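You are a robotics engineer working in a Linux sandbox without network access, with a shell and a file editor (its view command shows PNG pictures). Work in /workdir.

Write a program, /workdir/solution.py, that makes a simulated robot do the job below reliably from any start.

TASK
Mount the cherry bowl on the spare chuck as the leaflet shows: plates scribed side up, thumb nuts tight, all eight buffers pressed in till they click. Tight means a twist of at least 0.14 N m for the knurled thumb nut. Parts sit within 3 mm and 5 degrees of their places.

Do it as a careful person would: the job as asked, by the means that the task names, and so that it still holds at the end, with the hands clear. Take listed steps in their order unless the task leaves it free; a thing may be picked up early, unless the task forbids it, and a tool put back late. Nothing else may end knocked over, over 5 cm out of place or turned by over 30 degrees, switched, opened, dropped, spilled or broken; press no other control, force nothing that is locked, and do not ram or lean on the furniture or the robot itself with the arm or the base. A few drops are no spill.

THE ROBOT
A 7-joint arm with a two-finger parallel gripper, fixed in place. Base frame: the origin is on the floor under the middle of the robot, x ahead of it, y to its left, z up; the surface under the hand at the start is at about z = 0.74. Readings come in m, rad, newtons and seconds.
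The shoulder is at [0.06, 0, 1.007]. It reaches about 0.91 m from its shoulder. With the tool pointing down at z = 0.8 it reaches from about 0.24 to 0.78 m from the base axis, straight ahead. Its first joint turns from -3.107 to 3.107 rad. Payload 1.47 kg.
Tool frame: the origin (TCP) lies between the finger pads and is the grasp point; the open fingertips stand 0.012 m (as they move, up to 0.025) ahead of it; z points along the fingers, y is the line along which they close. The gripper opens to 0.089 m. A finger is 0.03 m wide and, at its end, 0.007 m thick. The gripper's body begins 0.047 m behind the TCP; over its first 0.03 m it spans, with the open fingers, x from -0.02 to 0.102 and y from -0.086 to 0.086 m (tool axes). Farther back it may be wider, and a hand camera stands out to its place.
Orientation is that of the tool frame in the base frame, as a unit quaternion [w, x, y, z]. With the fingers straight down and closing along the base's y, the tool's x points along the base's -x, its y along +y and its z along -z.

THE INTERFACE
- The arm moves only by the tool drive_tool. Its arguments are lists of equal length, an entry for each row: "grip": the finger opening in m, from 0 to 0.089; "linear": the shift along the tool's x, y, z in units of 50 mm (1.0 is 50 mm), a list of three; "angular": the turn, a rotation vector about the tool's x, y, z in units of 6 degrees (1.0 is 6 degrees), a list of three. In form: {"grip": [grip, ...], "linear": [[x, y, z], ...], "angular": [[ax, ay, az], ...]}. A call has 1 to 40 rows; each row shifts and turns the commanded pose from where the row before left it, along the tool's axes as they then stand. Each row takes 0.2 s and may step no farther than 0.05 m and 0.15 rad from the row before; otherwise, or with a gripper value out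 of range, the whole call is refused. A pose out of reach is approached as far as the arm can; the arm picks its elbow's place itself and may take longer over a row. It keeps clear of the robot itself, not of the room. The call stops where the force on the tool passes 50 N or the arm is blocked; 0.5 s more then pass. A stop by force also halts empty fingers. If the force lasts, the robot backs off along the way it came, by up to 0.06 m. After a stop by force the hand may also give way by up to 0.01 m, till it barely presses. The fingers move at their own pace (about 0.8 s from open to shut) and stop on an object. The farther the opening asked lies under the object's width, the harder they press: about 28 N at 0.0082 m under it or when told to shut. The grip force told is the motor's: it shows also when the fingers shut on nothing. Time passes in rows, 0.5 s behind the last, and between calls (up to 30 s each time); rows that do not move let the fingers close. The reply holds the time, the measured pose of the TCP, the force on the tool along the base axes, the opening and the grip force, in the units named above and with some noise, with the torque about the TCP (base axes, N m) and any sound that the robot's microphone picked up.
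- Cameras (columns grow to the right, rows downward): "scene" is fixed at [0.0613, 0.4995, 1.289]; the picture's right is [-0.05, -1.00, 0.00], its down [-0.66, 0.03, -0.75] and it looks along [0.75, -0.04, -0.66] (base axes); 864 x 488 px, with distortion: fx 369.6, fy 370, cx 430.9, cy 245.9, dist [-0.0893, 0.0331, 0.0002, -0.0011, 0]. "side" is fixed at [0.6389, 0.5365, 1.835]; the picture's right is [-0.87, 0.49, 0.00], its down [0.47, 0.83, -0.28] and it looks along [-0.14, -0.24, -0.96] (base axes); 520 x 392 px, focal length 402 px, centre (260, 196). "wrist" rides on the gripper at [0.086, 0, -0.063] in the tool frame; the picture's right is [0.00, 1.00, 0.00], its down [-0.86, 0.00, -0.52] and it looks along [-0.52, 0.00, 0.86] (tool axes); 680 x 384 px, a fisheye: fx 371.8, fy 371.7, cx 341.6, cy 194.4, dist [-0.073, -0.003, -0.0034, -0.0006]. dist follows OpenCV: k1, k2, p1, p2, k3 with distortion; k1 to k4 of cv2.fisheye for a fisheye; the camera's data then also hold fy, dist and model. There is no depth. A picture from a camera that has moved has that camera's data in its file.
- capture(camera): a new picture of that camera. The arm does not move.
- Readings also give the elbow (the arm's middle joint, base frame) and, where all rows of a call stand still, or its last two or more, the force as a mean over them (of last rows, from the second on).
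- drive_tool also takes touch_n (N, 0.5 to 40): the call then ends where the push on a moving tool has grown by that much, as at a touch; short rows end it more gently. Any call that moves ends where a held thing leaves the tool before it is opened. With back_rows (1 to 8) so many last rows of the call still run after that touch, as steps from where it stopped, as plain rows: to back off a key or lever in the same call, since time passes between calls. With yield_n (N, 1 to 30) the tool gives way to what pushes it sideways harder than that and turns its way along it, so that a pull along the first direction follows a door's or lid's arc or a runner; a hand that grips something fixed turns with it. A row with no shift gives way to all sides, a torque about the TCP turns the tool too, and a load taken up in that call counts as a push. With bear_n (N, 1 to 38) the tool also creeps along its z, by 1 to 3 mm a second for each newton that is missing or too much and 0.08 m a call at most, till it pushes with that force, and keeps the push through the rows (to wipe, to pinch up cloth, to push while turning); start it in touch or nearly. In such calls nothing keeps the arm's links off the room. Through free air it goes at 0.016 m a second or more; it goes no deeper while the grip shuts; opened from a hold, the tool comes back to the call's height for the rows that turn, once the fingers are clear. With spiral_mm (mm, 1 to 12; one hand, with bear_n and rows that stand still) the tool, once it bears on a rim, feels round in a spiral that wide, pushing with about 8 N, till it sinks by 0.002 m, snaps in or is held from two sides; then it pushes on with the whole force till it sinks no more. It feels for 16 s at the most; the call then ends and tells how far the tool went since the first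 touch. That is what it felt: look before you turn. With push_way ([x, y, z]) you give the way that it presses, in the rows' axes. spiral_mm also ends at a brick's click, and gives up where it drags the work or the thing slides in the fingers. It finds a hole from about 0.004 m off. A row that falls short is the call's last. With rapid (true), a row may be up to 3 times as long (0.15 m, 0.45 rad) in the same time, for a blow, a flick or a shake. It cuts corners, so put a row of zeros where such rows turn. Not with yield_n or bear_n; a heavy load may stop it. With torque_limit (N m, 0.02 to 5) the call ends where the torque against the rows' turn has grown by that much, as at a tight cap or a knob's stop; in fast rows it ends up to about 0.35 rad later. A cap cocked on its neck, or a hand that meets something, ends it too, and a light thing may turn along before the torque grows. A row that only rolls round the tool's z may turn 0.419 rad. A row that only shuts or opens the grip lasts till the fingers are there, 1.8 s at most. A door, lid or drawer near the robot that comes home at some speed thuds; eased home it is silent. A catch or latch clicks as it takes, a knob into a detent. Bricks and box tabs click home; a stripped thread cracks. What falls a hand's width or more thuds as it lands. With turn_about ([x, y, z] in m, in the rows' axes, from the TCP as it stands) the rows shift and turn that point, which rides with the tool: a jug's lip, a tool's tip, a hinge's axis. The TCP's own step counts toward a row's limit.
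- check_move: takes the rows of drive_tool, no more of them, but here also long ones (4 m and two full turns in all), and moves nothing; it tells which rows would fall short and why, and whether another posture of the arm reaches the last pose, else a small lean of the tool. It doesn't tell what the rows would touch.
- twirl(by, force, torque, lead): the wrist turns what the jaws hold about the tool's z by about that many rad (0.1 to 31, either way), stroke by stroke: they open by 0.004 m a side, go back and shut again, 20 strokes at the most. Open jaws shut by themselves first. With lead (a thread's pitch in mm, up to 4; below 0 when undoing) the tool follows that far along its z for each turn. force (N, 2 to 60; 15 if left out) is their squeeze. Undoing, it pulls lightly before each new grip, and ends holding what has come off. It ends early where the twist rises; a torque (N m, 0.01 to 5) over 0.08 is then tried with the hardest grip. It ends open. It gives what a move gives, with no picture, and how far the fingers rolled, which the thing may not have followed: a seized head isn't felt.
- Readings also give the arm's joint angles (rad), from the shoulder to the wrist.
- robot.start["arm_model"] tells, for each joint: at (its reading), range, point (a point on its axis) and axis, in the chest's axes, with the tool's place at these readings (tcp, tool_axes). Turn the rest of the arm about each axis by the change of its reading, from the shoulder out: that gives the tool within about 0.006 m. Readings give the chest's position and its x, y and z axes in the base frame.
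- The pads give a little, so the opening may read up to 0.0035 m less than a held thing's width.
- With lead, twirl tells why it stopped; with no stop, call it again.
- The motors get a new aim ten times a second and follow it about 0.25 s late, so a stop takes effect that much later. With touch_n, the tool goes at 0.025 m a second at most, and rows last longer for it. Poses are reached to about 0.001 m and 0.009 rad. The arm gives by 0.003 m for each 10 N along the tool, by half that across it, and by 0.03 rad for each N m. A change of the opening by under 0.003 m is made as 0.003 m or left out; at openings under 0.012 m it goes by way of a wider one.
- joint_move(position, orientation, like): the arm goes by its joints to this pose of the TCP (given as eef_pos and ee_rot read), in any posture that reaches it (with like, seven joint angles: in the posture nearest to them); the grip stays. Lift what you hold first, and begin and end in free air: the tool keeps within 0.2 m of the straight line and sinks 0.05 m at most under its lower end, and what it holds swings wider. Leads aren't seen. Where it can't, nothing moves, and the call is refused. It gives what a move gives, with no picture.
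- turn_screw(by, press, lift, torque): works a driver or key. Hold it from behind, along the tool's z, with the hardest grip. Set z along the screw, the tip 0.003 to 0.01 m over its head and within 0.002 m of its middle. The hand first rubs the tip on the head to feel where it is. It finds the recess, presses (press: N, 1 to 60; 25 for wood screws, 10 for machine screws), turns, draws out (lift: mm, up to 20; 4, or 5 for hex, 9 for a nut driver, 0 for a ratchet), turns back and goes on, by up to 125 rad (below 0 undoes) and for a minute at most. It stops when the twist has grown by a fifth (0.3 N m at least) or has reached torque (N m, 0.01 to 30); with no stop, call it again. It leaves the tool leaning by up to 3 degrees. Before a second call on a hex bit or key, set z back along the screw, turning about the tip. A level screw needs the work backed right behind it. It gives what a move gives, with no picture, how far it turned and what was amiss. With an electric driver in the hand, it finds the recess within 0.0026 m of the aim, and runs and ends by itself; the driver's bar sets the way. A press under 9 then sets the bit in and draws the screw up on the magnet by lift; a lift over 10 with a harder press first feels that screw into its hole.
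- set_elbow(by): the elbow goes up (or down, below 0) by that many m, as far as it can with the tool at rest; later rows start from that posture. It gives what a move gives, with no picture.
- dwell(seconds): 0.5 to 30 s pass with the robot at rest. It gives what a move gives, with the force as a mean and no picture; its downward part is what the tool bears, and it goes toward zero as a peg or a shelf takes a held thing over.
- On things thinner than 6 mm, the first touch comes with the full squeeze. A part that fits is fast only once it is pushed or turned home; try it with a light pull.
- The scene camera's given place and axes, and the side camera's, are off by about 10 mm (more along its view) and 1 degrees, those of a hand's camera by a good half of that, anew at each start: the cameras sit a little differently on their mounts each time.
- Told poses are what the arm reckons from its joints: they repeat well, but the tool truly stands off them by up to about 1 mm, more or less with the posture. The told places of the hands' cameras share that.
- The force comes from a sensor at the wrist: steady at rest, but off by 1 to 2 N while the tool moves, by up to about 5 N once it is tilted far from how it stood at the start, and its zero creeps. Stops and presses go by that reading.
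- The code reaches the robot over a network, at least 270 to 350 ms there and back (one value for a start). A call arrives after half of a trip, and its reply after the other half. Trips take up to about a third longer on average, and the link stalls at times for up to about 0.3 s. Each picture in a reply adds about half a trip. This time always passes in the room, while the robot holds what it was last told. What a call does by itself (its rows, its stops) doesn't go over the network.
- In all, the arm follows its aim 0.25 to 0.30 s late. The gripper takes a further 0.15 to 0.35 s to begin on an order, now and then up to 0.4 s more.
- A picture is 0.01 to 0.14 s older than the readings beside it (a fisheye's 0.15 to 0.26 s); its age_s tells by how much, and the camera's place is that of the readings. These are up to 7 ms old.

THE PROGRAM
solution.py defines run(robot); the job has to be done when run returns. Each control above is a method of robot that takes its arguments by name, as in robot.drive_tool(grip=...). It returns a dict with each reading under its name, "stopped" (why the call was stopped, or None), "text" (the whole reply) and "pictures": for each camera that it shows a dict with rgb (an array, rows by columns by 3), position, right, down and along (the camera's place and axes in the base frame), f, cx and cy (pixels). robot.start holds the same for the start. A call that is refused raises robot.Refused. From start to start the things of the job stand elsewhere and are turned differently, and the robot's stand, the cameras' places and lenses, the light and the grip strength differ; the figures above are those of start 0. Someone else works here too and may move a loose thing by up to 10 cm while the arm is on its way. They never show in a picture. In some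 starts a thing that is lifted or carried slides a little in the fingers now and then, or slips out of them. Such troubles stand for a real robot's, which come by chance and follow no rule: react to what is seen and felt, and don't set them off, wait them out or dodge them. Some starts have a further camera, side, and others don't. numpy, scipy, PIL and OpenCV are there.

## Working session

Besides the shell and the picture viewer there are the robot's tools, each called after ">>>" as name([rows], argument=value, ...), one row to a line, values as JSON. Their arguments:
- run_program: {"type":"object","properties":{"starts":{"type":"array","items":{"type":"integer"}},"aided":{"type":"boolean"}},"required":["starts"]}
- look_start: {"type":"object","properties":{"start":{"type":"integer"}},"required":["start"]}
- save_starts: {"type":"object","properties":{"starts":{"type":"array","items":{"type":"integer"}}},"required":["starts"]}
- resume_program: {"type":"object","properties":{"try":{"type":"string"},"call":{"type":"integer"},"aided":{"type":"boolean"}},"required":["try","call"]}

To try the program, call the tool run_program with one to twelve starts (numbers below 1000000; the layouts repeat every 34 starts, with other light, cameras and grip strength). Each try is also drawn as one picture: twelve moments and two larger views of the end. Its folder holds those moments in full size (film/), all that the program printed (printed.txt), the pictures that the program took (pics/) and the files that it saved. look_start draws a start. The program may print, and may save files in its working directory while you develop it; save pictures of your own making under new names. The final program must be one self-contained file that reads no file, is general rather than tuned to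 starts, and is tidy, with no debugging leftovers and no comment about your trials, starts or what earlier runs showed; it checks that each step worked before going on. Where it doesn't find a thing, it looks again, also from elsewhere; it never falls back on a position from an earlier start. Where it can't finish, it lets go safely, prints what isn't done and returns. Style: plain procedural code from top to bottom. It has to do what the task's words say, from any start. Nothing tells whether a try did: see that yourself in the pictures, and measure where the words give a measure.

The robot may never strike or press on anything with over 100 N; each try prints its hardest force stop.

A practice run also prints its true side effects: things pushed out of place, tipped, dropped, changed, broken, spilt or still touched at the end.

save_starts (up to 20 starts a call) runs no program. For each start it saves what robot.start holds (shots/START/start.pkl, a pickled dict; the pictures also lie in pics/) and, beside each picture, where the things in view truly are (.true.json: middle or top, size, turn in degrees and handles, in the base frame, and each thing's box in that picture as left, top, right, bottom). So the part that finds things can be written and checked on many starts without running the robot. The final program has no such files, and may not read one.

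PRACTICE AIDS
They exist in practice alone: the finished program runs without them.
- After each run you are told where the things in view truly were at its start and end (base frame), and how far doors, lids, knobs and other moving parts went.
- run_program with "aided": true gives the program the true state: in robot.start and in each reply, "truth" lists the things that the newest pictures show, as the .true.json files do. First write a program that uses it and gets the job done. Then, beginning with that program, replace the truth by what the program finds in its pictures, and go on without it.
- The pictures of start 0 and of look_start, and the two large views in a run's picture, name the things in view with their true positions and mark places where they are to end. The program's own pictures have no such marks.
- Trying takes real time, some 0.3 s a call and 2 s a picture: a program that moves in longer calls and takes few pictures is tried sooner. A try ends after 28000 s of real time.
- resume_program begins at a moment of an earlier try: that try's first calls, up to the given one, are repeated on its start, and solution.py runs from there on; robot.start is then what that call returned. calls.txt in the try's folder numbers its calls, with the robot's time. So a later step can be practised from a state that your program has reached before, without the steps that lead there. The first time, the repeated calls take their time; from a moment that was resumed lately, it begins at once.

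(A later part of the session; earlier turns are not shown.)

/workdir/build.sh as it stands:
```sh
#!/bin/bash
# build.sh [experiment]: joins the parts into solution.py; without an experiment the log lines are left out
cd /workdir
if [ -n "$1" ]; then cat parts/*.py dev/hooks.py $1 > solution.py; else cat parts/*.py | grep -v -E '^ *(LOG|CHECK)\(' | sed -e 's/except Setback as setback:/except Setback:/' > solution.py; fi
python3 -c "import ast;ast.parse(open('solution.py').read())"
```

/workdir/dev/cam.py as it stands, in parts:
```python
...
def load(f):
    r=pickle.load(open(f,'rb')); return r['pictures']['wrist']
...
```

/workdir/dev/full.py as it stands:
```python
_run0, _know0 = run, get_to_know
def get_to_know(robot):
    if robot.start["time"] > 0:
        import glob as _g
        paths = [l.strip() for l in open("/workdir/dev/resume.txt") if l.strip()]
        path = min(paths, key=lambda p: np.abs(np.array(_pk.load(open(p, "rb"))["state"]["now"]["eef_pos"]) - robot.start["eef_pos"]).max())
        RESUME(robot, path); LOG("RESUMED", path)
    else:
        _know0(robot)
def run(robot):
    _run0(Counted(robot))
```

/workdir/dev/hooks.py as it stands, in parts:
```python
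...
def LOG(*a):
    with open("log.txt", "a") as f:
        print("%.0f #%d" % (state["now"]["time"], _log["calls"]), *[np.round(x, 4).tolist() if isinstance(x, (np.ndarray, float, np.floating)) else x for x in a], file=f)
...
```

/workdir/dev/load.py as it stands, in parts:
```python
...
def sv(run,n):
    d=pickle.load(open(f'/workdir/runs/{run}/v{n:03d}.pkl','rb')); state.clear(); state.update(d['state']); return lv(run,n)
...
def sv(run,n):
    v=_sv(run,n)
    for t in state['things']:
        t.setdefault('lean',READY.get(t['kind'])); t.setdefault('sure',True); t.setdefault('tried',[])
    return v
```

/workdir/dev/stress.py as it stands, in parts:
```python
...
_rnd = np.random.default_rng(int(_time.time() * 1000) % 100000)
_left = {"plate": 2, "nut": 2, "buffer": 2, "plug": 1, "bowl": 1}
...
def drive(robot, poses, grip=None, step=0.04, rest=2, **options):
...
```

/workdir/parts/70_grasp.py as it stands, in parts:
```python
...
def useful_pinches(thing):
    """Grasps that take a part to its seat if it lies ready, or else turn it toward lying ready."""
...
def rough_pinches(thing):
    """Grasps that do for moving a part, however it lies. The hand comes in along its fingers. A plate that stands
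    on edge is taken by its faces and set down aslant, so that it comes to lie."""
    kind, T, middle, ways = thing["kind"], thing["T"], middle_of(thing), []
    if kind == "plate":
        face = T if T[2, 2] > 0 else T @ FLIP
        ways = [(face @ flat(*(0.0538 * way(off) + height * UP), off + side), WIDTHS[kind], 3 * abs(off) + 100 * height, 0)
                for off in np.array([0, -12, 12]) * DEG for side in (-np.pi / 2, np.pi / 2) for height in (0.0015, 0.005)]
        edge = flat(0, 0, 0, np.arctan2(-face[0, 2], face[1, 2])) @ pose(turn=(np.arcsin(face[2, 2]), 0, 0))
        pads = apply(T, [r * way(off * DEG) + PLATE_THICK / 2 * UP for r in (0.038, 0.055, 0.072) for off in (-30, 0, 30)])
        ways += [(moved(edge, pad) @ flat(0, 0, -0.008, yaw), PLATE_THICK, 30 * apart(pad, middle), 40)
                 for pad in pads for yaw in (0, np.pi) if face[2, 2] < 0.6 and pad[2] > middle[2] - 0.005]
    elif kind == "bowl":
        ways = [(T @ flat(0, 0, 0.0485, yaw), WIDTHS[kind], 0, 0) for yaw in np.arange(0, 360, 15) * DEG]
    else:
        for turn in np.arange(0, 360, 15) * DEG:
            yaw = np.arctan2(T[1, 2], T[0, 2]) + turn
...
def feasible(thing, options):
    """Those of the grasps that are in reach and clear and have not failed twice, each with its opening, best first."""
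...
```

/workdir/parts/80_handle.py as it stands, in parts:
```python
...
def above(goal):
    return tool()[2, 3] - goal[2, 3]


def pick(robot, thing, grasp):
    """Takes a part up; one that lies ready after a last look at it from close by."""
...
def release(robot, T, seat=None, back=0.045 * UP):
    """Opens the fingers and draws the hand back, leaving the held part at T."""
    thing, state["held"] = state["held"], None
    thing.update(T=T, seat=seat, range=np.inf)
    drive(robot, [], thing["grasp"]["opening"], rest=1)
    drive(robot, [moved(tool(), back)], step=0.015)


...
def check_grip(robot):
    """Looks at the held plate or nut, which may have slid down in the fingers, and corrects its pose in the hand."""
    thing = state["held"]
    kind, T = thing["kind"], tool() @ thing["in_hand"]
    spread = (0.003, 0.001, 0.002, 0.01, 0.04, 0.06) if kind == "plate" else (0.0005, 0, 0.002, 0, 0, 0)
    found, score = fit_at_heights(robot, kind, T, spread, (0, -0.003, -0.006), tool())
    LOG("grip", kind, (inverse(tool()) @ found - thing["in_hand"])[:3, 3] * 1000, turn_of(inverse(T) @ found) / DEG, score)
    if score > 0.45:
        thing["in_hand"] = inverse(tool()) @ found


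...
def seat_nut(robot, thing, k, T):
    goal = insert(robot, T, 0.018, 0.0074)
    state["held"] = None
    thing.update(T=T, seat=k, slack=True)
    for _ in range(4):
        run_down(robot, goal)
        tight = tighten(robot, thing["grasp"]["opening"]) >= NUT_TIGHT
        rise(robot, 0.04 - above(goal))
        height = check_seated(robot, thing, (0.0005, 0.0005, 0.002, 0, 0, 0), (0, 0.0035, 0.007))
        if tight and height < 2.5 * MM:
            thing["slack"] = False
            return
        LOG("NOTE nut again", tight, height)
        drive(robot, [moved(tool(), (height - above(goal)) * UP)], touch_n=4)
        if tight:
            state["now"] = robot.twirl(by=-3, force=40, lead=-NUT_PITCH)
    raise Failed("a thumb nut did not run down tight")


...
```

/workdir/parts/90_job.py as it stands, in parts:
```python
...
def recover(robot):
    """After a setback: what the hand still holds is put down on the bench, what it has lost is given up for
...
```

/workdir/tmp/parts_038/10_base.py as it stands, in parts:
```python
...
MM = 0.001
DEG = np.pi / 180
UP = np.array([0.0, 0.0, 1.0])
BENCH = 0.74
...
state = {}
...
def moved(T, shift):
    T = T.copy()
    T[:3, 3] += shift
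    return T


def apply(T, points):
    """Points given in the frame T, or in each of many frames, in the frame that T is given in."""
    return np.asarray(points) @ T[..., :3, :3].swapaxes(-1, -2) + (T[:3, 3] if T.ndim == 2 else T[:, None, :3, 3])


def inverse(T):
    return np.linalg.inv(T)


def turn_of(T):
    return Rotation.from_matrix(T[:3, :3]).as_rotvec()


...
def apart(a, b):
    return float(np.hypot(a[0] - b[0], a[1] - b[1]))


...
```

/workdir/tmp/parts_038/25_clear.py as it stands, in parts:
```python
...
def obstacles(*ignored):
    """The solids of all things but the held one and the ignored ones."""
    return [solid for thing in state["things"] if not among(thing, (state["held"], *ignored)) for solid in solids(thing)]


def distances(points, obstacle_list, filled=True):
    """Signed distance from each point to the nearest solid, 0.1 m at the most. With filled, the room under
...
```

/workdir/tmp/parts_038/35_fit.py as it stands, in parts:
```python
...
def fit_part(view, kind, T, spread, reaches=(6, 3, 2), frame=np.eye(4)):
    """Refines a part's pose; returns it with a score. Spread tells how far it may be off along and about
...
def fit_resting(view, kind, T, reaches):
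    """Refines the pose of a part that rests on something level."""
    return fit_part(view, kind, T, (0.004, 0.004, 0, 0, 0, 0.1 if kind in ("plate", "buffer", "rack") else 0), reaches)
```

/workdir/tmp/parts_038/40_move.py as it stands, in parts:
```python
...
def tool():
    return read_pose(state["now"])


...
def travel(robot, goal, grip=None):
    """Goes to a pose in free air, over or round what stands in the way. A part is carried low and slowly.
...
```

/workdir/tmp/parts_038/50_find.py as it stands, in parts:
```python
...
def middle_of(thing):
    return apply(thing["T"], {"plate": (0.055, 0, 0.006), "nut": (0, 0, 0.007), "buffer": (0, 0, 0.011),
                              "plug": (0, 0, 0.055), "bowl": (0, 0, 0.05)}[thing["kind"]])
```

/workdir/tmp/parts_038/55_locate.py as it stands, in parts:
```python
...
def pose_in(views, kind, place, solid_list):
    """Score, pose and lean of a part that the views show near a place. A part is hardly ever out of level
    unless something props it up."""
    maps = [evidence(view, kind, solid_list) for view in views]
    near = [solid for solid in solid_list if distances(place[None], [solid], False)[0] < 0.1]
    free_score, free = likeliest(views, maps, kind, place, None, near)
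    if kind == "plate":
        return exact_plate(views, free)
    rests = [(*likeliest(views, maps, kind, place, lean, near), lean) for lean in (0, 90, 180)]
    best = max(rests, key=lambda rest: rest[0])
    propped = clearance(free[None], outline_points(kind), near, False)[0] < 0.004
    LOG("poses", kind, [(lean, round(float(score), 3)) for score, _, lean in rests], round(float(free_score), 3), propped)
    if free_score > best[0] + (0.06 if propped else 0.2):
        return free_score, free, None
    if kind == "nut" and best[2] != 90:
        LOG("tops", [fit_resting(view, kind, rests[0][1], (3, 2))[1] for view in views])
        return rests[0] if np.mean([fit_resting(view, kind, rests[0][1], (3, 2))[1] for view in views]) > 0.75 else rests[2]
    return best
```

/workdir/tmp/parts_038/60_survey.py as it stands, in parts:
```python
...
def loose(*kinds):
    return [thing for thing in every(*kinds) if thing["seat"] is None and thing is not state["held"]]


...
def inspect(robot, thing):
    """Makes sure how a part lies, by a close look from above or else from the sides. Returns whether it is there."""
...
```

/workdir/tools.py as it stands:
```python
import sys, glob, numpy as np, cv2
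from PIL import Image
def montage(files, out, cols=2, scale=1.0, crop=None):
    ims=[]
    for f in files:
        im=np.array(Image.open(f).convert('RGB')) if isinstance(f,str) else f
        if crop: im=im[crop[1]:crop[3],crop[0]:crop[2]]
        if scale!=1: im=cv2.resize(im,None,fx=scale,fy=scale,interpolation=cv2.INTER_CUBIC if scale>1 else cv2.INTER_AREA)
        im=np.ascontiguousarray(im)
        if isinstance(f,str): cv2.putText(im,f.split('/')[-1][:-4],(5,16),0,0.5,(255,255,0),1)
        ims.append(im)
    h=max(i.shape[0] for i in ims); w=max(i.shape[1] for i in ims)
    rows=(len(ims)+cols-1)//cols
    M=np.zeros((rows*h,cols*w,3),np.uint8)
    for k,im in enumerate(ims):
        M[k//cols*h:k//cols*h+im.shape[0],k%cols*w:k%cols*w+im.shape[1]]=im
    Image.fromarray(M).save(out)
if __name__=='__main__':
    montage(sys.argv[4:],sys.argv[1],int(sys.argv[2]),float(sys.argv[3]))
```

View /workdir/tmp/m.png

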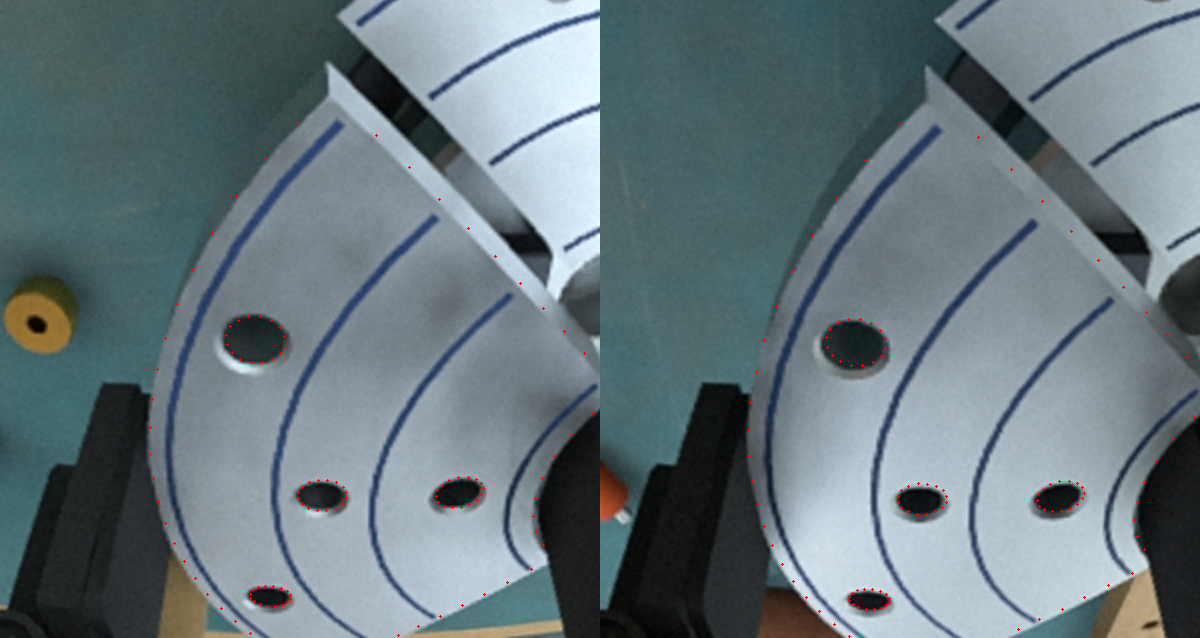

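```bash
cd /workdir; python3 - <<'E'
exec(open('/workdir/dev/load.py').read())
for run,n in (('043_start145',30),('043_start145',43),('043_start145',34),('029_start61',153),('024_start38',33),('043_start150',32),('043_start143',41),('037_start39',49),('029_start61',63),('024_start38',37),('033_start40',37)):
    v=sv(run,n); th=state['held']; T=v['tool']@th['in_hand']; out=[]
    for sp in ((0.003,0.001,0.002,0.01,0.04,0.06),(0.003,0.001,0,0,0,0.06)):
        f,sc=fit_part(v,'plate',T,sp,(9,5,3,2),v['tool'])
        d=(inverse(v['tool'])@f-th['in_hand'])[:3,3]*1000
        hole=(apply(inverse(v['tool'])@f,[0.05,0,0])-apply(th['in_hand'],[0.05,0,0]))*1000
        out.append('%s %s %.2f'%(hole.round(1),(turn_of(inverse(T)@f)/DEG).round(1),sc))
    print(run,n,*out,sep=' | ')
E
```

```text
043_start145 | 30 | [ 2.9  0.2 -2.6] [-1.6 -0.3 -1.2] 0.54 | [-0.2 -0.3  0. ] [-0.   0.  -0.5] 0.57
043_start145 | 43 | [ 2.8  0.2 -2.9] [-2.  -0.1 -0.9] 0.57 | [-0.5 -0.4  0. ] [ 0.   0.  -0.2] 0.55
043_start145 | 34 | [ 2.4  0.2 -2.3] [-1.4 -0.2 -0.7] 0.56 | [-0.3 -0.3  0. ] [-0. -0. -0.] 0.59
029_start61 | 153 | [ 0.   0.  -1.8] [ 1.   0.8 -0. ] 0.54 | [-2.2 -0.1 -0. ] [ 0. -0. -1.] 0.28
024_start38 | 33 | [ 0.7 -0.  -1.2] [ 0.3  0.5 -0.1] 0.62 | [-0.3 -0.3 -0. ] [-0.  -0.   0.4] 0.48
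043_start150 | 32 | [-0.4  0.  -0.5] [-0.4  1.1  0.8] 0.65 | [-0.5  0.3 -0. ] [-0.   0.   0.8] 0.61
043_start143 | 41 | [ 0.5  0.  -1. ] [-0.2  0.4 -0.4] 0.58 | [-0.3 -0.3 -0. ] [-0.   0.  -0.1] 0.55
037_start39 | 49 | [ 1.   0.1 -1.1] [-0.2  0.3 -0.3] 0.59 | [ 0.1 -0.2 -0. ] [ 0. -0. -0.] 0.47
029_start61 | 63 | [-0.5  0.4 -0.3] [-0.9  1.1  0.9] 0.61 | [-0.3  0.7 -0. ] [0.  0.  0.9] 0.59
024_start38 | 37 | [-0.5  0.5 -0.6] [-0.6  0.8  0.9] 0.67 | [-0.7  0.7 -0. ] [0.  0.  0.8] 0.58
033_start40 | 37 | [-0.5  1.1 -0.4] [-0.8  1.1  0.8] 0.58 | [-0.4  1.3 -0. ] [-0.   0.   0.7] 0.61
```

```bash
cd /workdir; python3 - <<'E'
def sub(f,a,b):
    s=open(f).read(); assert s.count(a)==1,(f,a,s.count(a)); open(f,'w').write(s.replace(a,b))
sub('parts/55_locate.py','''        LOG("tops", [fit_resting(view, kind, rests[0][1], (3, 2))[1] for view in views])
        return rests[0] if np.mean([fit_resting(view, kind, rests[0][1], (3, 2))[1] for view in views]) > 0.75 else rests[2]
''','''        flat_top = max(fit_resting(view, kind, rests[0][1], (3, 2))[1] for view in views)
        LOG("tops", flat_top)
        return rests[0] if rests[0][0] - rests[2][0] + flat_top / 2 > 0.49 else rests[2]
''')
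sub('parts/70_grasp.py','np.arcsin(face[2, 2])','np.arcsin(min(face[2, 2], 1))')
sub('parts/80_handle.py','''    if score > 0.45:
        thing["in_hand"]''','''    if score > 0.45 and found[2, 3] < T[2, 3] + 1.5 * MM:
        thing["in_hand"]''')
sub('parts/80_handle.py','if tight and height < 2.5 * MM:','if tight and height < 3 * MM:')
E
cat parts/25_clear.py parts/50_find.py; sed -n 1,27p parts/30_cam.py
```

```text
# ---------------------------------------------------------------- clearance

def solids(thing):
    """A thing's simple solids: shape, pose and half sizes."""
    return [(shape, thing["T"] @ T, half) for shape, T, half in SOLIDS[thing["kind"]]]


def obstacles(*ignored):
    """The solids of all things but the held one and the ignored ones."""
    return [solid for thing in state["things"] if not among(thing, (state["held"], *ignored)) for solid in solids(thing)]


def distances(points, obstacle_list, filled=True):
    """Signed distance from each point to the nearest solid, 0.1 m at the most. With filled, the room under
    a level solid counts as taken, so that the way up from a free point is free too."""
    nearest = np.full(len(points), 0.1)
    squares = (points ** 2).sum(1)
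    for shape, T, half in obstacle_list:
        middle = T[:3, 3]
        near = np.flatnonzero(squares - 2 * points @ middle + middle @ middle < (np.linalg.norm(half) + 0.1) ** 2)
        local = (points[near] - middle) @ T[:3, :3]
        over = np.abs(local) - half
        if filled and T[2, 2] > 0.99:
            over[:, 2] = local[:, 2] - half[2]
        if shape != "box":
            radius = np.hypot(local[:, 0], local[:, 1])
            over[:, 0], over[:, 1] = radius - half[0], BORE_RADIUS - radius if shape == "tube" else -1
            if shape == "sector":
                over[:, 1] = np.maximum(PLATE_INNER - radius, (np.abs(local[:, 1]) - local[:, 0]) / np.sqrt(2))
        away = np.linalg.norm(np.maximum(over, 0), axis=1) + np.minimum(over.max(1), 0)
        nearest[near] = np.minimum(nearest[near], away)
    return nearest


def finger_points(gap):
    tip, inner = tip_reach(gap), gap / 2
    swing_out = np.arcsin((inner - 0.009) / 0.055) + 28.4 * DEG
    elbow = np.array([0.035 + 0.056 * np.sin(swing_out), 0.056 * np.cos(swing_out) - 0.091])
    linkage = np.vstack([np.linspace([inner + 0.026, tip - 0.05], elbow, 5), np.linspace(elbow, [0.045, -0.095], 4)[1:3]])
    across = np.linspace(-0.016, 0.016, 7)
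    one = np.vstack([grid(across, inner + np.array([0, 0.007]), tip - np.array([0, 0.005, 0.01, 0.02, 0.03, 0.04])),
                     grid([-0.009, 0, 0.009], [inner + 0.014], tip - np.array([0.012, 0.024, 0.034])),
                     grid(across[::2], [inner + 0.018], [tip - 0.043]),
                     [(x, y, z) for x in (-0.008, 0.008) for y, z in linkage]])
    return np.vstack([one, one * [1, -1, 1]])


def body_points():
    palm = [grid(np.linspace(-x, x, 4), np.linspace(-y, y, 7), [z])
            for x, y, z in ((0.022, 0.048, -0.047), (0.026, 0.051, -0.067), (0.031, 0.051, -0.09),
                            (0.035, 0.048, -0.115), (0.038, 0.043, -0.14))]
    camera = [grid([x], [-0.02, 0, 0.02], [z]) for x, z in ((0.096, -0.056), (0.076, -0.068), (0.104, -0.07),
              (0.112, -0.085), (0.09, -0.1), (0.07, -0.105), (0.055, -0.115))]
    wrist = rings([(0.044, -0.165), (0.047, -0.2), (0.056, -0.235), (0.056, -0.27)], 10)
    return np.vstack(palm + camera + [grid([-0.056, -0.043], [-0.02, 0, 0.02], [-0.078, -0.1, -0.12]), wrist])


def hand_points(gap, load=True):
    """Points on the hand and, with load, on what it holds, in the tool frame."""
    points = [finger_points(gap), body_points()]
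    if load and state["held"]:
        points.append(apply(state["held"]["in_hand"], outline_points(state["held"]["kind"])))
    return np.vstack(points)


def outline_points(kind):
    """Points on the upper and lower edges of a part's solids, in its own frame."""
    points = []
    for shape, T, half in SOLIDS[kind]:
        angles = np.linspace(-45, 45, 13) * DEG if shape == "sector" else np.arange(16) * np.pi / 8
        for radius in (PLATE_INNER, 0.055, half[0]) if shape == "sector" else half[:1]:
            points += [T[:3, 3] + radius * way(a) + z * UP for a in angles for z in (-half[2], half[2])]
    return np.array(points)


def arm_clearance(q, obstacle_list):
    """Least distance from the forearm to the bench and the solids, for rows of joint angles."""
    points, axes, _ = arm_frames(q)
    balls = np.stack([points[:, 5] - d * axes[:, 4] for d in (0, 0.05, 0.1, 0.15)], 1)
    room = np.minimum(distances(balls.reshape(-1, 3), obstacle_list).reshape(len(q), -1), balls[..., 2] - BENCH)
    return (room - [0.065, 0.055, 0.05, 0.05]).min(1)


def clearance(poses, points, obstacle_list, filled=True):
    """Least distance from the points to the solids, for each pose of the points' frame."""
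    return distances(apply(poses, points).reshape(-1, 3), obstacle_list, filled).reshape(len(poses), -1).min(1)


def lowest(T, points):
    """Height above the bench of the lowest of the points, for a pose of their frame or for each of many."""
    return apply(T, points)[..., 2].min(-1) - BENCH


def lifted(T, height, points):
    """The pose raised till none of its points is under this height above the bench."""
    return moved(T, max(0, height - lowest(T, points)) * UP)


# ---------------------------------------------------------------- finding things in a picture

def colours(view, pixels=None):
    """Masks of the colours that tell the things apart, of the whole picture or at the given pixels."""
    free, red, blue, light = (view[key] if pixels is None else sample(view[key], pixels)
                              for key in ("free", "red", "blue", "light"))
    grey = (red > 0.2) & (red < 0.55) & (np.abs(blue) < 0.2)
    masks = {"bench": (red < 0.17) & (blue > -0.15), "grey": grey, "dark": grey & (light < -0.05),
             "pale": grey & (light > -0.2), "orange": red > 0.95, "brass": (blue < -0.55) & (red < 0.85),
             "cherry": (red > 0.66) & (red < 0.98) & (blue < -0.15) & (blue > -0.52),
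             "wood": (red > 0.4) & (red < 0.72) & (blue < -0.22) & (blue > -0.6), "seen": free > 0.99}
    return {name: (mask & masks["seen"]).astype(np.float32) for name, mask in masks.items()}


def share(image, mask):
    """The image's mean under the mask, for each place of the mask."""
    return cv2.filter2D(image, -1, (mask / mask.sum()).astype(np.float32), borderType=cv2.BORDER_CONSTANT)


def patch(half, step, yaw=0.0):
    """Coordinates, along and across yaw, of the cells of a square mask."""
    x, y = np.meshgrid(*2 * [np.arange(-round(half / step), round(half / step) + 1) * step])
    return x * np.cos(yaw) + y * np.sin(yaw), y * np.cos(yaw) - x * np.sin(yaw)


def level_map(view, height, step, half=0.4):
    """The picture's colours laid out on a level above the bench, and the place of each cell."""
    middle = on_level(view, [view["cx"], view["cy"]], BENCH + height)
    x, y = patch(half, step)
    places = middle + np.stack([x, y, 0 * x], -1)
    return colours(view, project(view, places)), places


def peaks(scores, yaws, places, least, spacing, most):
    """The best (score, pose) pairs from one score map for each yaw."""
    best, which, found = np.max(scores, 0), np.argmax(scores, 0), []
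    while len(found) < most and best.max() > least:
        at = np.unravel_index(best.argmax(), best.shape)
        found.append((best[at], flat(*places[at], yaws[which[at]])))
        best[np.linalg.norm(places - places[at], axis=2) < spacing] = -9
    return found


def spot_chuck(view):
    """Score and rough pose of the dark patch whose edges best match the chuck's cross of jaws."""
    maps, places = level_map(view, JAW_HEIGHT, 2 * MM)
    r = np.hypot(*patch(0.09, 2 * MM))
    around = np.minimum(share(maps["bench"], (r > 0.072) & (r < 0.09)), 0.6) + share(maps["grey"], r < 0.04)
    yaws, scores = np.arange(0, 90, 5) * DEG, []
    for yaw in yaws:
        across, along = np.sort(np.abs(patch(0.09, 2 * MM, yaw)), 0)
        jaws = (along > 0.019) & (along < 0.066) & (across < 0.014)
        gaps = ((across > 0.018) & (r < 0.07)) | ((along > 0.072) & (r < 0.085))
        scores.append(around + share(maps["dark"], jaws) - share(maps["dark"], gaps))
    found = []
    for _, T in peaks(scores, yaws, places, -9, 0.1, 3):
        outline = chuck_outline(view, T)
        _, score = fit([view], lambda x, _: (placed(T @ flat(*x), outline), None), np.zeros(4),
                       (0.005, 0.005, 0.005, 0.05), "g", (6, 4, 2, 2))
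        found.append((score, T))
    return max(found, key=lambda spot: spot[0])


def guess_plates(view):
    maps, places = level_map(view, PLATE_THICK, 2.5 * MM)
    yaws, scores = np.arange(0, 360, 8) * DEG, []
    for yaw in yaws:
        x, y = patch(0.072, 2.5 * MM, yaw)
        r = np.hypot(x + 0.055, y)
        outside = np.max([r - PLATE_OUTER, PLATE_INNER - r, (np.abs(y) - x - 0.055) / np.sqrt(2)], 0)
        scores.append(share(maps["pale"], outside < 0) - share(maps["pale"], (outside > 0.002) & (outside < 0.012)))
    return [T @ pose((-0.055, 0, -PLATE_THICK)) for _, T in peaks(scores, yaws, places, 0.42, 0.04, 8)]


def guess_round(view, colour, height, radius, least, most):
    """Discs of one colour, on a level above the bench, with little of that colour round them."""
    maps, places = level_map(view, height, radius / 9)
    r = np.hypot(*patch(1.5 * radius, radius / 9)) / radius
    score = share(maps[colour], r < 0.9) - 0.7 * share(maps[colour], (r > 1.15) & (r < 1.5))
    return [moved(T, -height * UP) for _, T in peaks([score], [0], places, least, 1.6 * radius, most)]


def lying(place, yaw):
    """Pose of a buffer on its side, with its rubber's middle over place and its top toward yaw."""
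    return flat(place[0], place[1], BENCH + 0.009, yaw) @ pose((-0.011, 0, 0), (0, np.pi / 2, 0))


def guess_buffers(view):
    """Orange patches, each explained by the lying buffer whose rubber and pin cover it best."""
    masks = colours(view)
    orange = masks["orange"].copy()
    steel = masks["seen"] - np.maximum(masks["bench"], masks["orange"]) - masks["wood"] / 2
    rubber = rings(PROFILES["buffer"], 12)
    pin = grid([-0.002, 0.002], [-0.002, 0.002], [-0.0085, -0.001])
    found = []
    for guess in guess_round(view, "orange", 0.009, 0.0105, 0.3, 14):
        middle = project(view, guess[:3, 3] + 0.009 * UP)
        size = int(0.036 * view["f"] / np.linalg.norm(guess[:3, 3] - camera_pose(view)[:3, 3]))
        corner = np.round(middle) - size
        window = [cv2.getRectSubPix(m, (2 * size + 1,) * 2, np.round(middle).tolist()) for m in (orange, steel)]
        best = (0.35, None)
        for yaw in np.arange(0, 360, 10) * DEG:
            T = lying(guess[:3, 3], yaw)
            body, tip = (covered(project(view, apply(T, points)) - corner, window[0].shape) for points in (rubber, pin))
            rim = cv2.dilate(body, np.ones((size // 12 * 2 + 3,) * 2)) - body
            bare = tip * (1 - body)
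            score = share(window[0], body) - 0.6 * share(window[0], rim)
            if bare.any():
                score += 0.3 * bare.sum() / tip.sum() * (share(window[1], bare) - 0.4)
            score[np.hypot(*patch(size, 1)) > size / 4.5] = 0
            _, top, _, at = cv2.minMaxLoc(score)
            if top > best[0]:
                best = (top, lying(on_level(view, middle + at - size, BENCH + 0.009), yaw))
        if best[1] is not None:
            found.append(best[1])
            orange *= 1 - covered(project(view, apply(best[1], rubber)), orange.shape)
    return found


def covered(pixels, shape):
    """Mask of the pixels' convex hull."""
    return cv2.fillConvexPoly(np.zeros(shape, np.float32), cv2.convexHull(np.int32(np.round(pixels * 16))), 1, shift=4)


def guesses(view, kind):
    if kind == "plate":
        return guess_plates(view)
    if kind == "buffer":
        return guess_buffers(view)
    return guess_round(view, *{"nut": ("brass", 0.013, 0.011, 0.35, 8), "plug": ("dark", 0.07, 0.014, 0.6, 4),
                               "bowl": ("cherry", 0.015, 0.062, 0.5, 2)}[kind])


def middle_of(thing):
    return apply(thing["T"], {"plate": (0.055, 0, 0.006), "nut": (0, 0, 0.007), "buffer": (0, 0, 0.011),
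                              "plug": (0, 0, 0.055), "bowl": (0, 0, 0.05)}[thing["kind"]])


# ---------------------------------------------------------------- the wrist camera

def camera_pose(view, mount=None):
    return view["tool"] @ (state["mount"] if mount is None else mount)


def project(view, points, mount=None):
    """Pixels of points given in the base frame."""
    camera = camera_pose(view, mount)
    X = (points - camera[:3, 3]) @ camera[:3, :3]
    radius = np.hypot(X[..., 0], X[..., 1]) + 1e-12
    angle = np.minimum(np.arctan2(radius, X[..., 2]), 1.4)
    scale = angle * np.polyval([*view["dist"][::-1], 1], angle ** 2) / radius
    return np.stack([view["f"] * X[..., 0] * scale + view["cx"], view["fy"] * X[..., 1] * scale + view["cy"]], -1)


def rays(view, pixels, mount=None):
    """Unit directions, in the base frame, of the sight lines through pixels."""
    xy = (np.asarray(pixels, float) - [view["cx"], view["cy"]]) / [view["f"], view["fy"]]
    bent = np.linalg.norm(xy, axis=-1, keepdims=True) + 1e-12
    angle = bent
    for _ in range(12):
        angle = bent / np.polyval([*view["dist"][::-1], 1], np.minimum(angle, 1.4) ** 2)
    return np.concatenate([xy / bent * np.sin(angle), np.cos(angle)], -1) @ camera_pose(view, mount)[:3, :3].T
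```

```bash
cd /workdir; cat dev/stress.py
```

```text
exec(open("/workdir/dev/full.py").read())
_rnd = np.random.default_rng(int(_time.time() * 1000) % 100000)
_left = {"plate": 2, "nut": 2, "buffer": 2, "plug": 1, "bowl": 1}
_P = {"plate": 0.22, "nut": 0.22, "buffer": 0.1, "plug": 0.5, "bowl": 0.5}
_drive1 = drive
def drive(robot, poses, grip=None, step=0.04, rest=2, **options):
    th = state["held"]
    lowering = options.get("touch_n") == 4 and step == 0.003
    if th and (len(poses) > 6 or lowering) and _left[th["kind"]] and _rnd.random() < _P[th["kind"]] * (0.5 if lowering else 1.3):
        _left[th["kind"]] -= 1
        if lowering:
            poses = [between(tool(), poses[0], s) for s in _rnd.uniform(0, 0.5) + np.array([0, 0.05, 0.1])]; j = 1
        else:
            j = max(1, int(len(poses) * _rnd.uniform(0.1, 1) ** 0.4) - 1)
        _drive1(robot, poses[:j], grip, step, 1)
        state["held"] = None
        LOG("NOTE testdrop", th["kind"], "lowering" if lowering else "", apply(inverse(state["bench"]), middle_of({**th, "T": tool() @ th["in_hand"]})).round(3))
        _drive1(robot, poses[j:j + 3], state["now"]["finger_gap"] + 0.006, step, 0)
        state["held"] = th
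        _drive1(robot, [], th["grasp"]["opening"], rest=1)
        raise Setback("testdrop")
    return _drive1(robot, poses, grip, step, rest, **options)
```

```bash
cd /workdir; cat > dev/cover.py <<'E'
exec(open("/workdir/dev/stress.py").read())
_mode = {"cover": _rnd.choice(["nut", "buffer", "", ""])}
if _mode["cover"]:
    for _k in _left: _left[_k] = 0
_seat_all0 = seat_all
def seat_all(robot, kind, seat):
    if kind == _mode["cover"]:
        try:
            bowl = loose("bowl")[0]
            def room(t): return min(distances(middle_of(t)[None] * [1, 1, 0] + BENCH * UP, obstacles(t, bowl))[0], 0.08) - abs(apart(middle_of(t), [0.06, 0]) - 0.48) * 0.1
            victim = max(loose(kind), key=room)
            inspect(robot, bowl)
            pick(robot, bowl, feasible(bowl, useful_pinches(bowl))[0])
            goal = moved(tool(), (middle_of(victim) + [0.015, 0.01, 0] - tool()[:3, 3]) * [1, 1, 0] - 0.02 * UP)
            travel(robot, moved(goal, 0.05 * UP)); drive(robot, [moved(goal, -0.003 * UP)], step=0.003, touch_n=2)
            LOG("NOTE covered", kind, middle_of(victim), room(victim), above(goal))
            release(robot, tool() @ bowl["in_hand"]); bowl["sure"] = False
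        except Exception as e:
            LOG("NOTE cover failed", repr(e))
            if state["held"]: recover(robot)
    _seat_all0(robot, kind, seat)
E
./build.sh dev/cover.py
```

```text
(no output)
```

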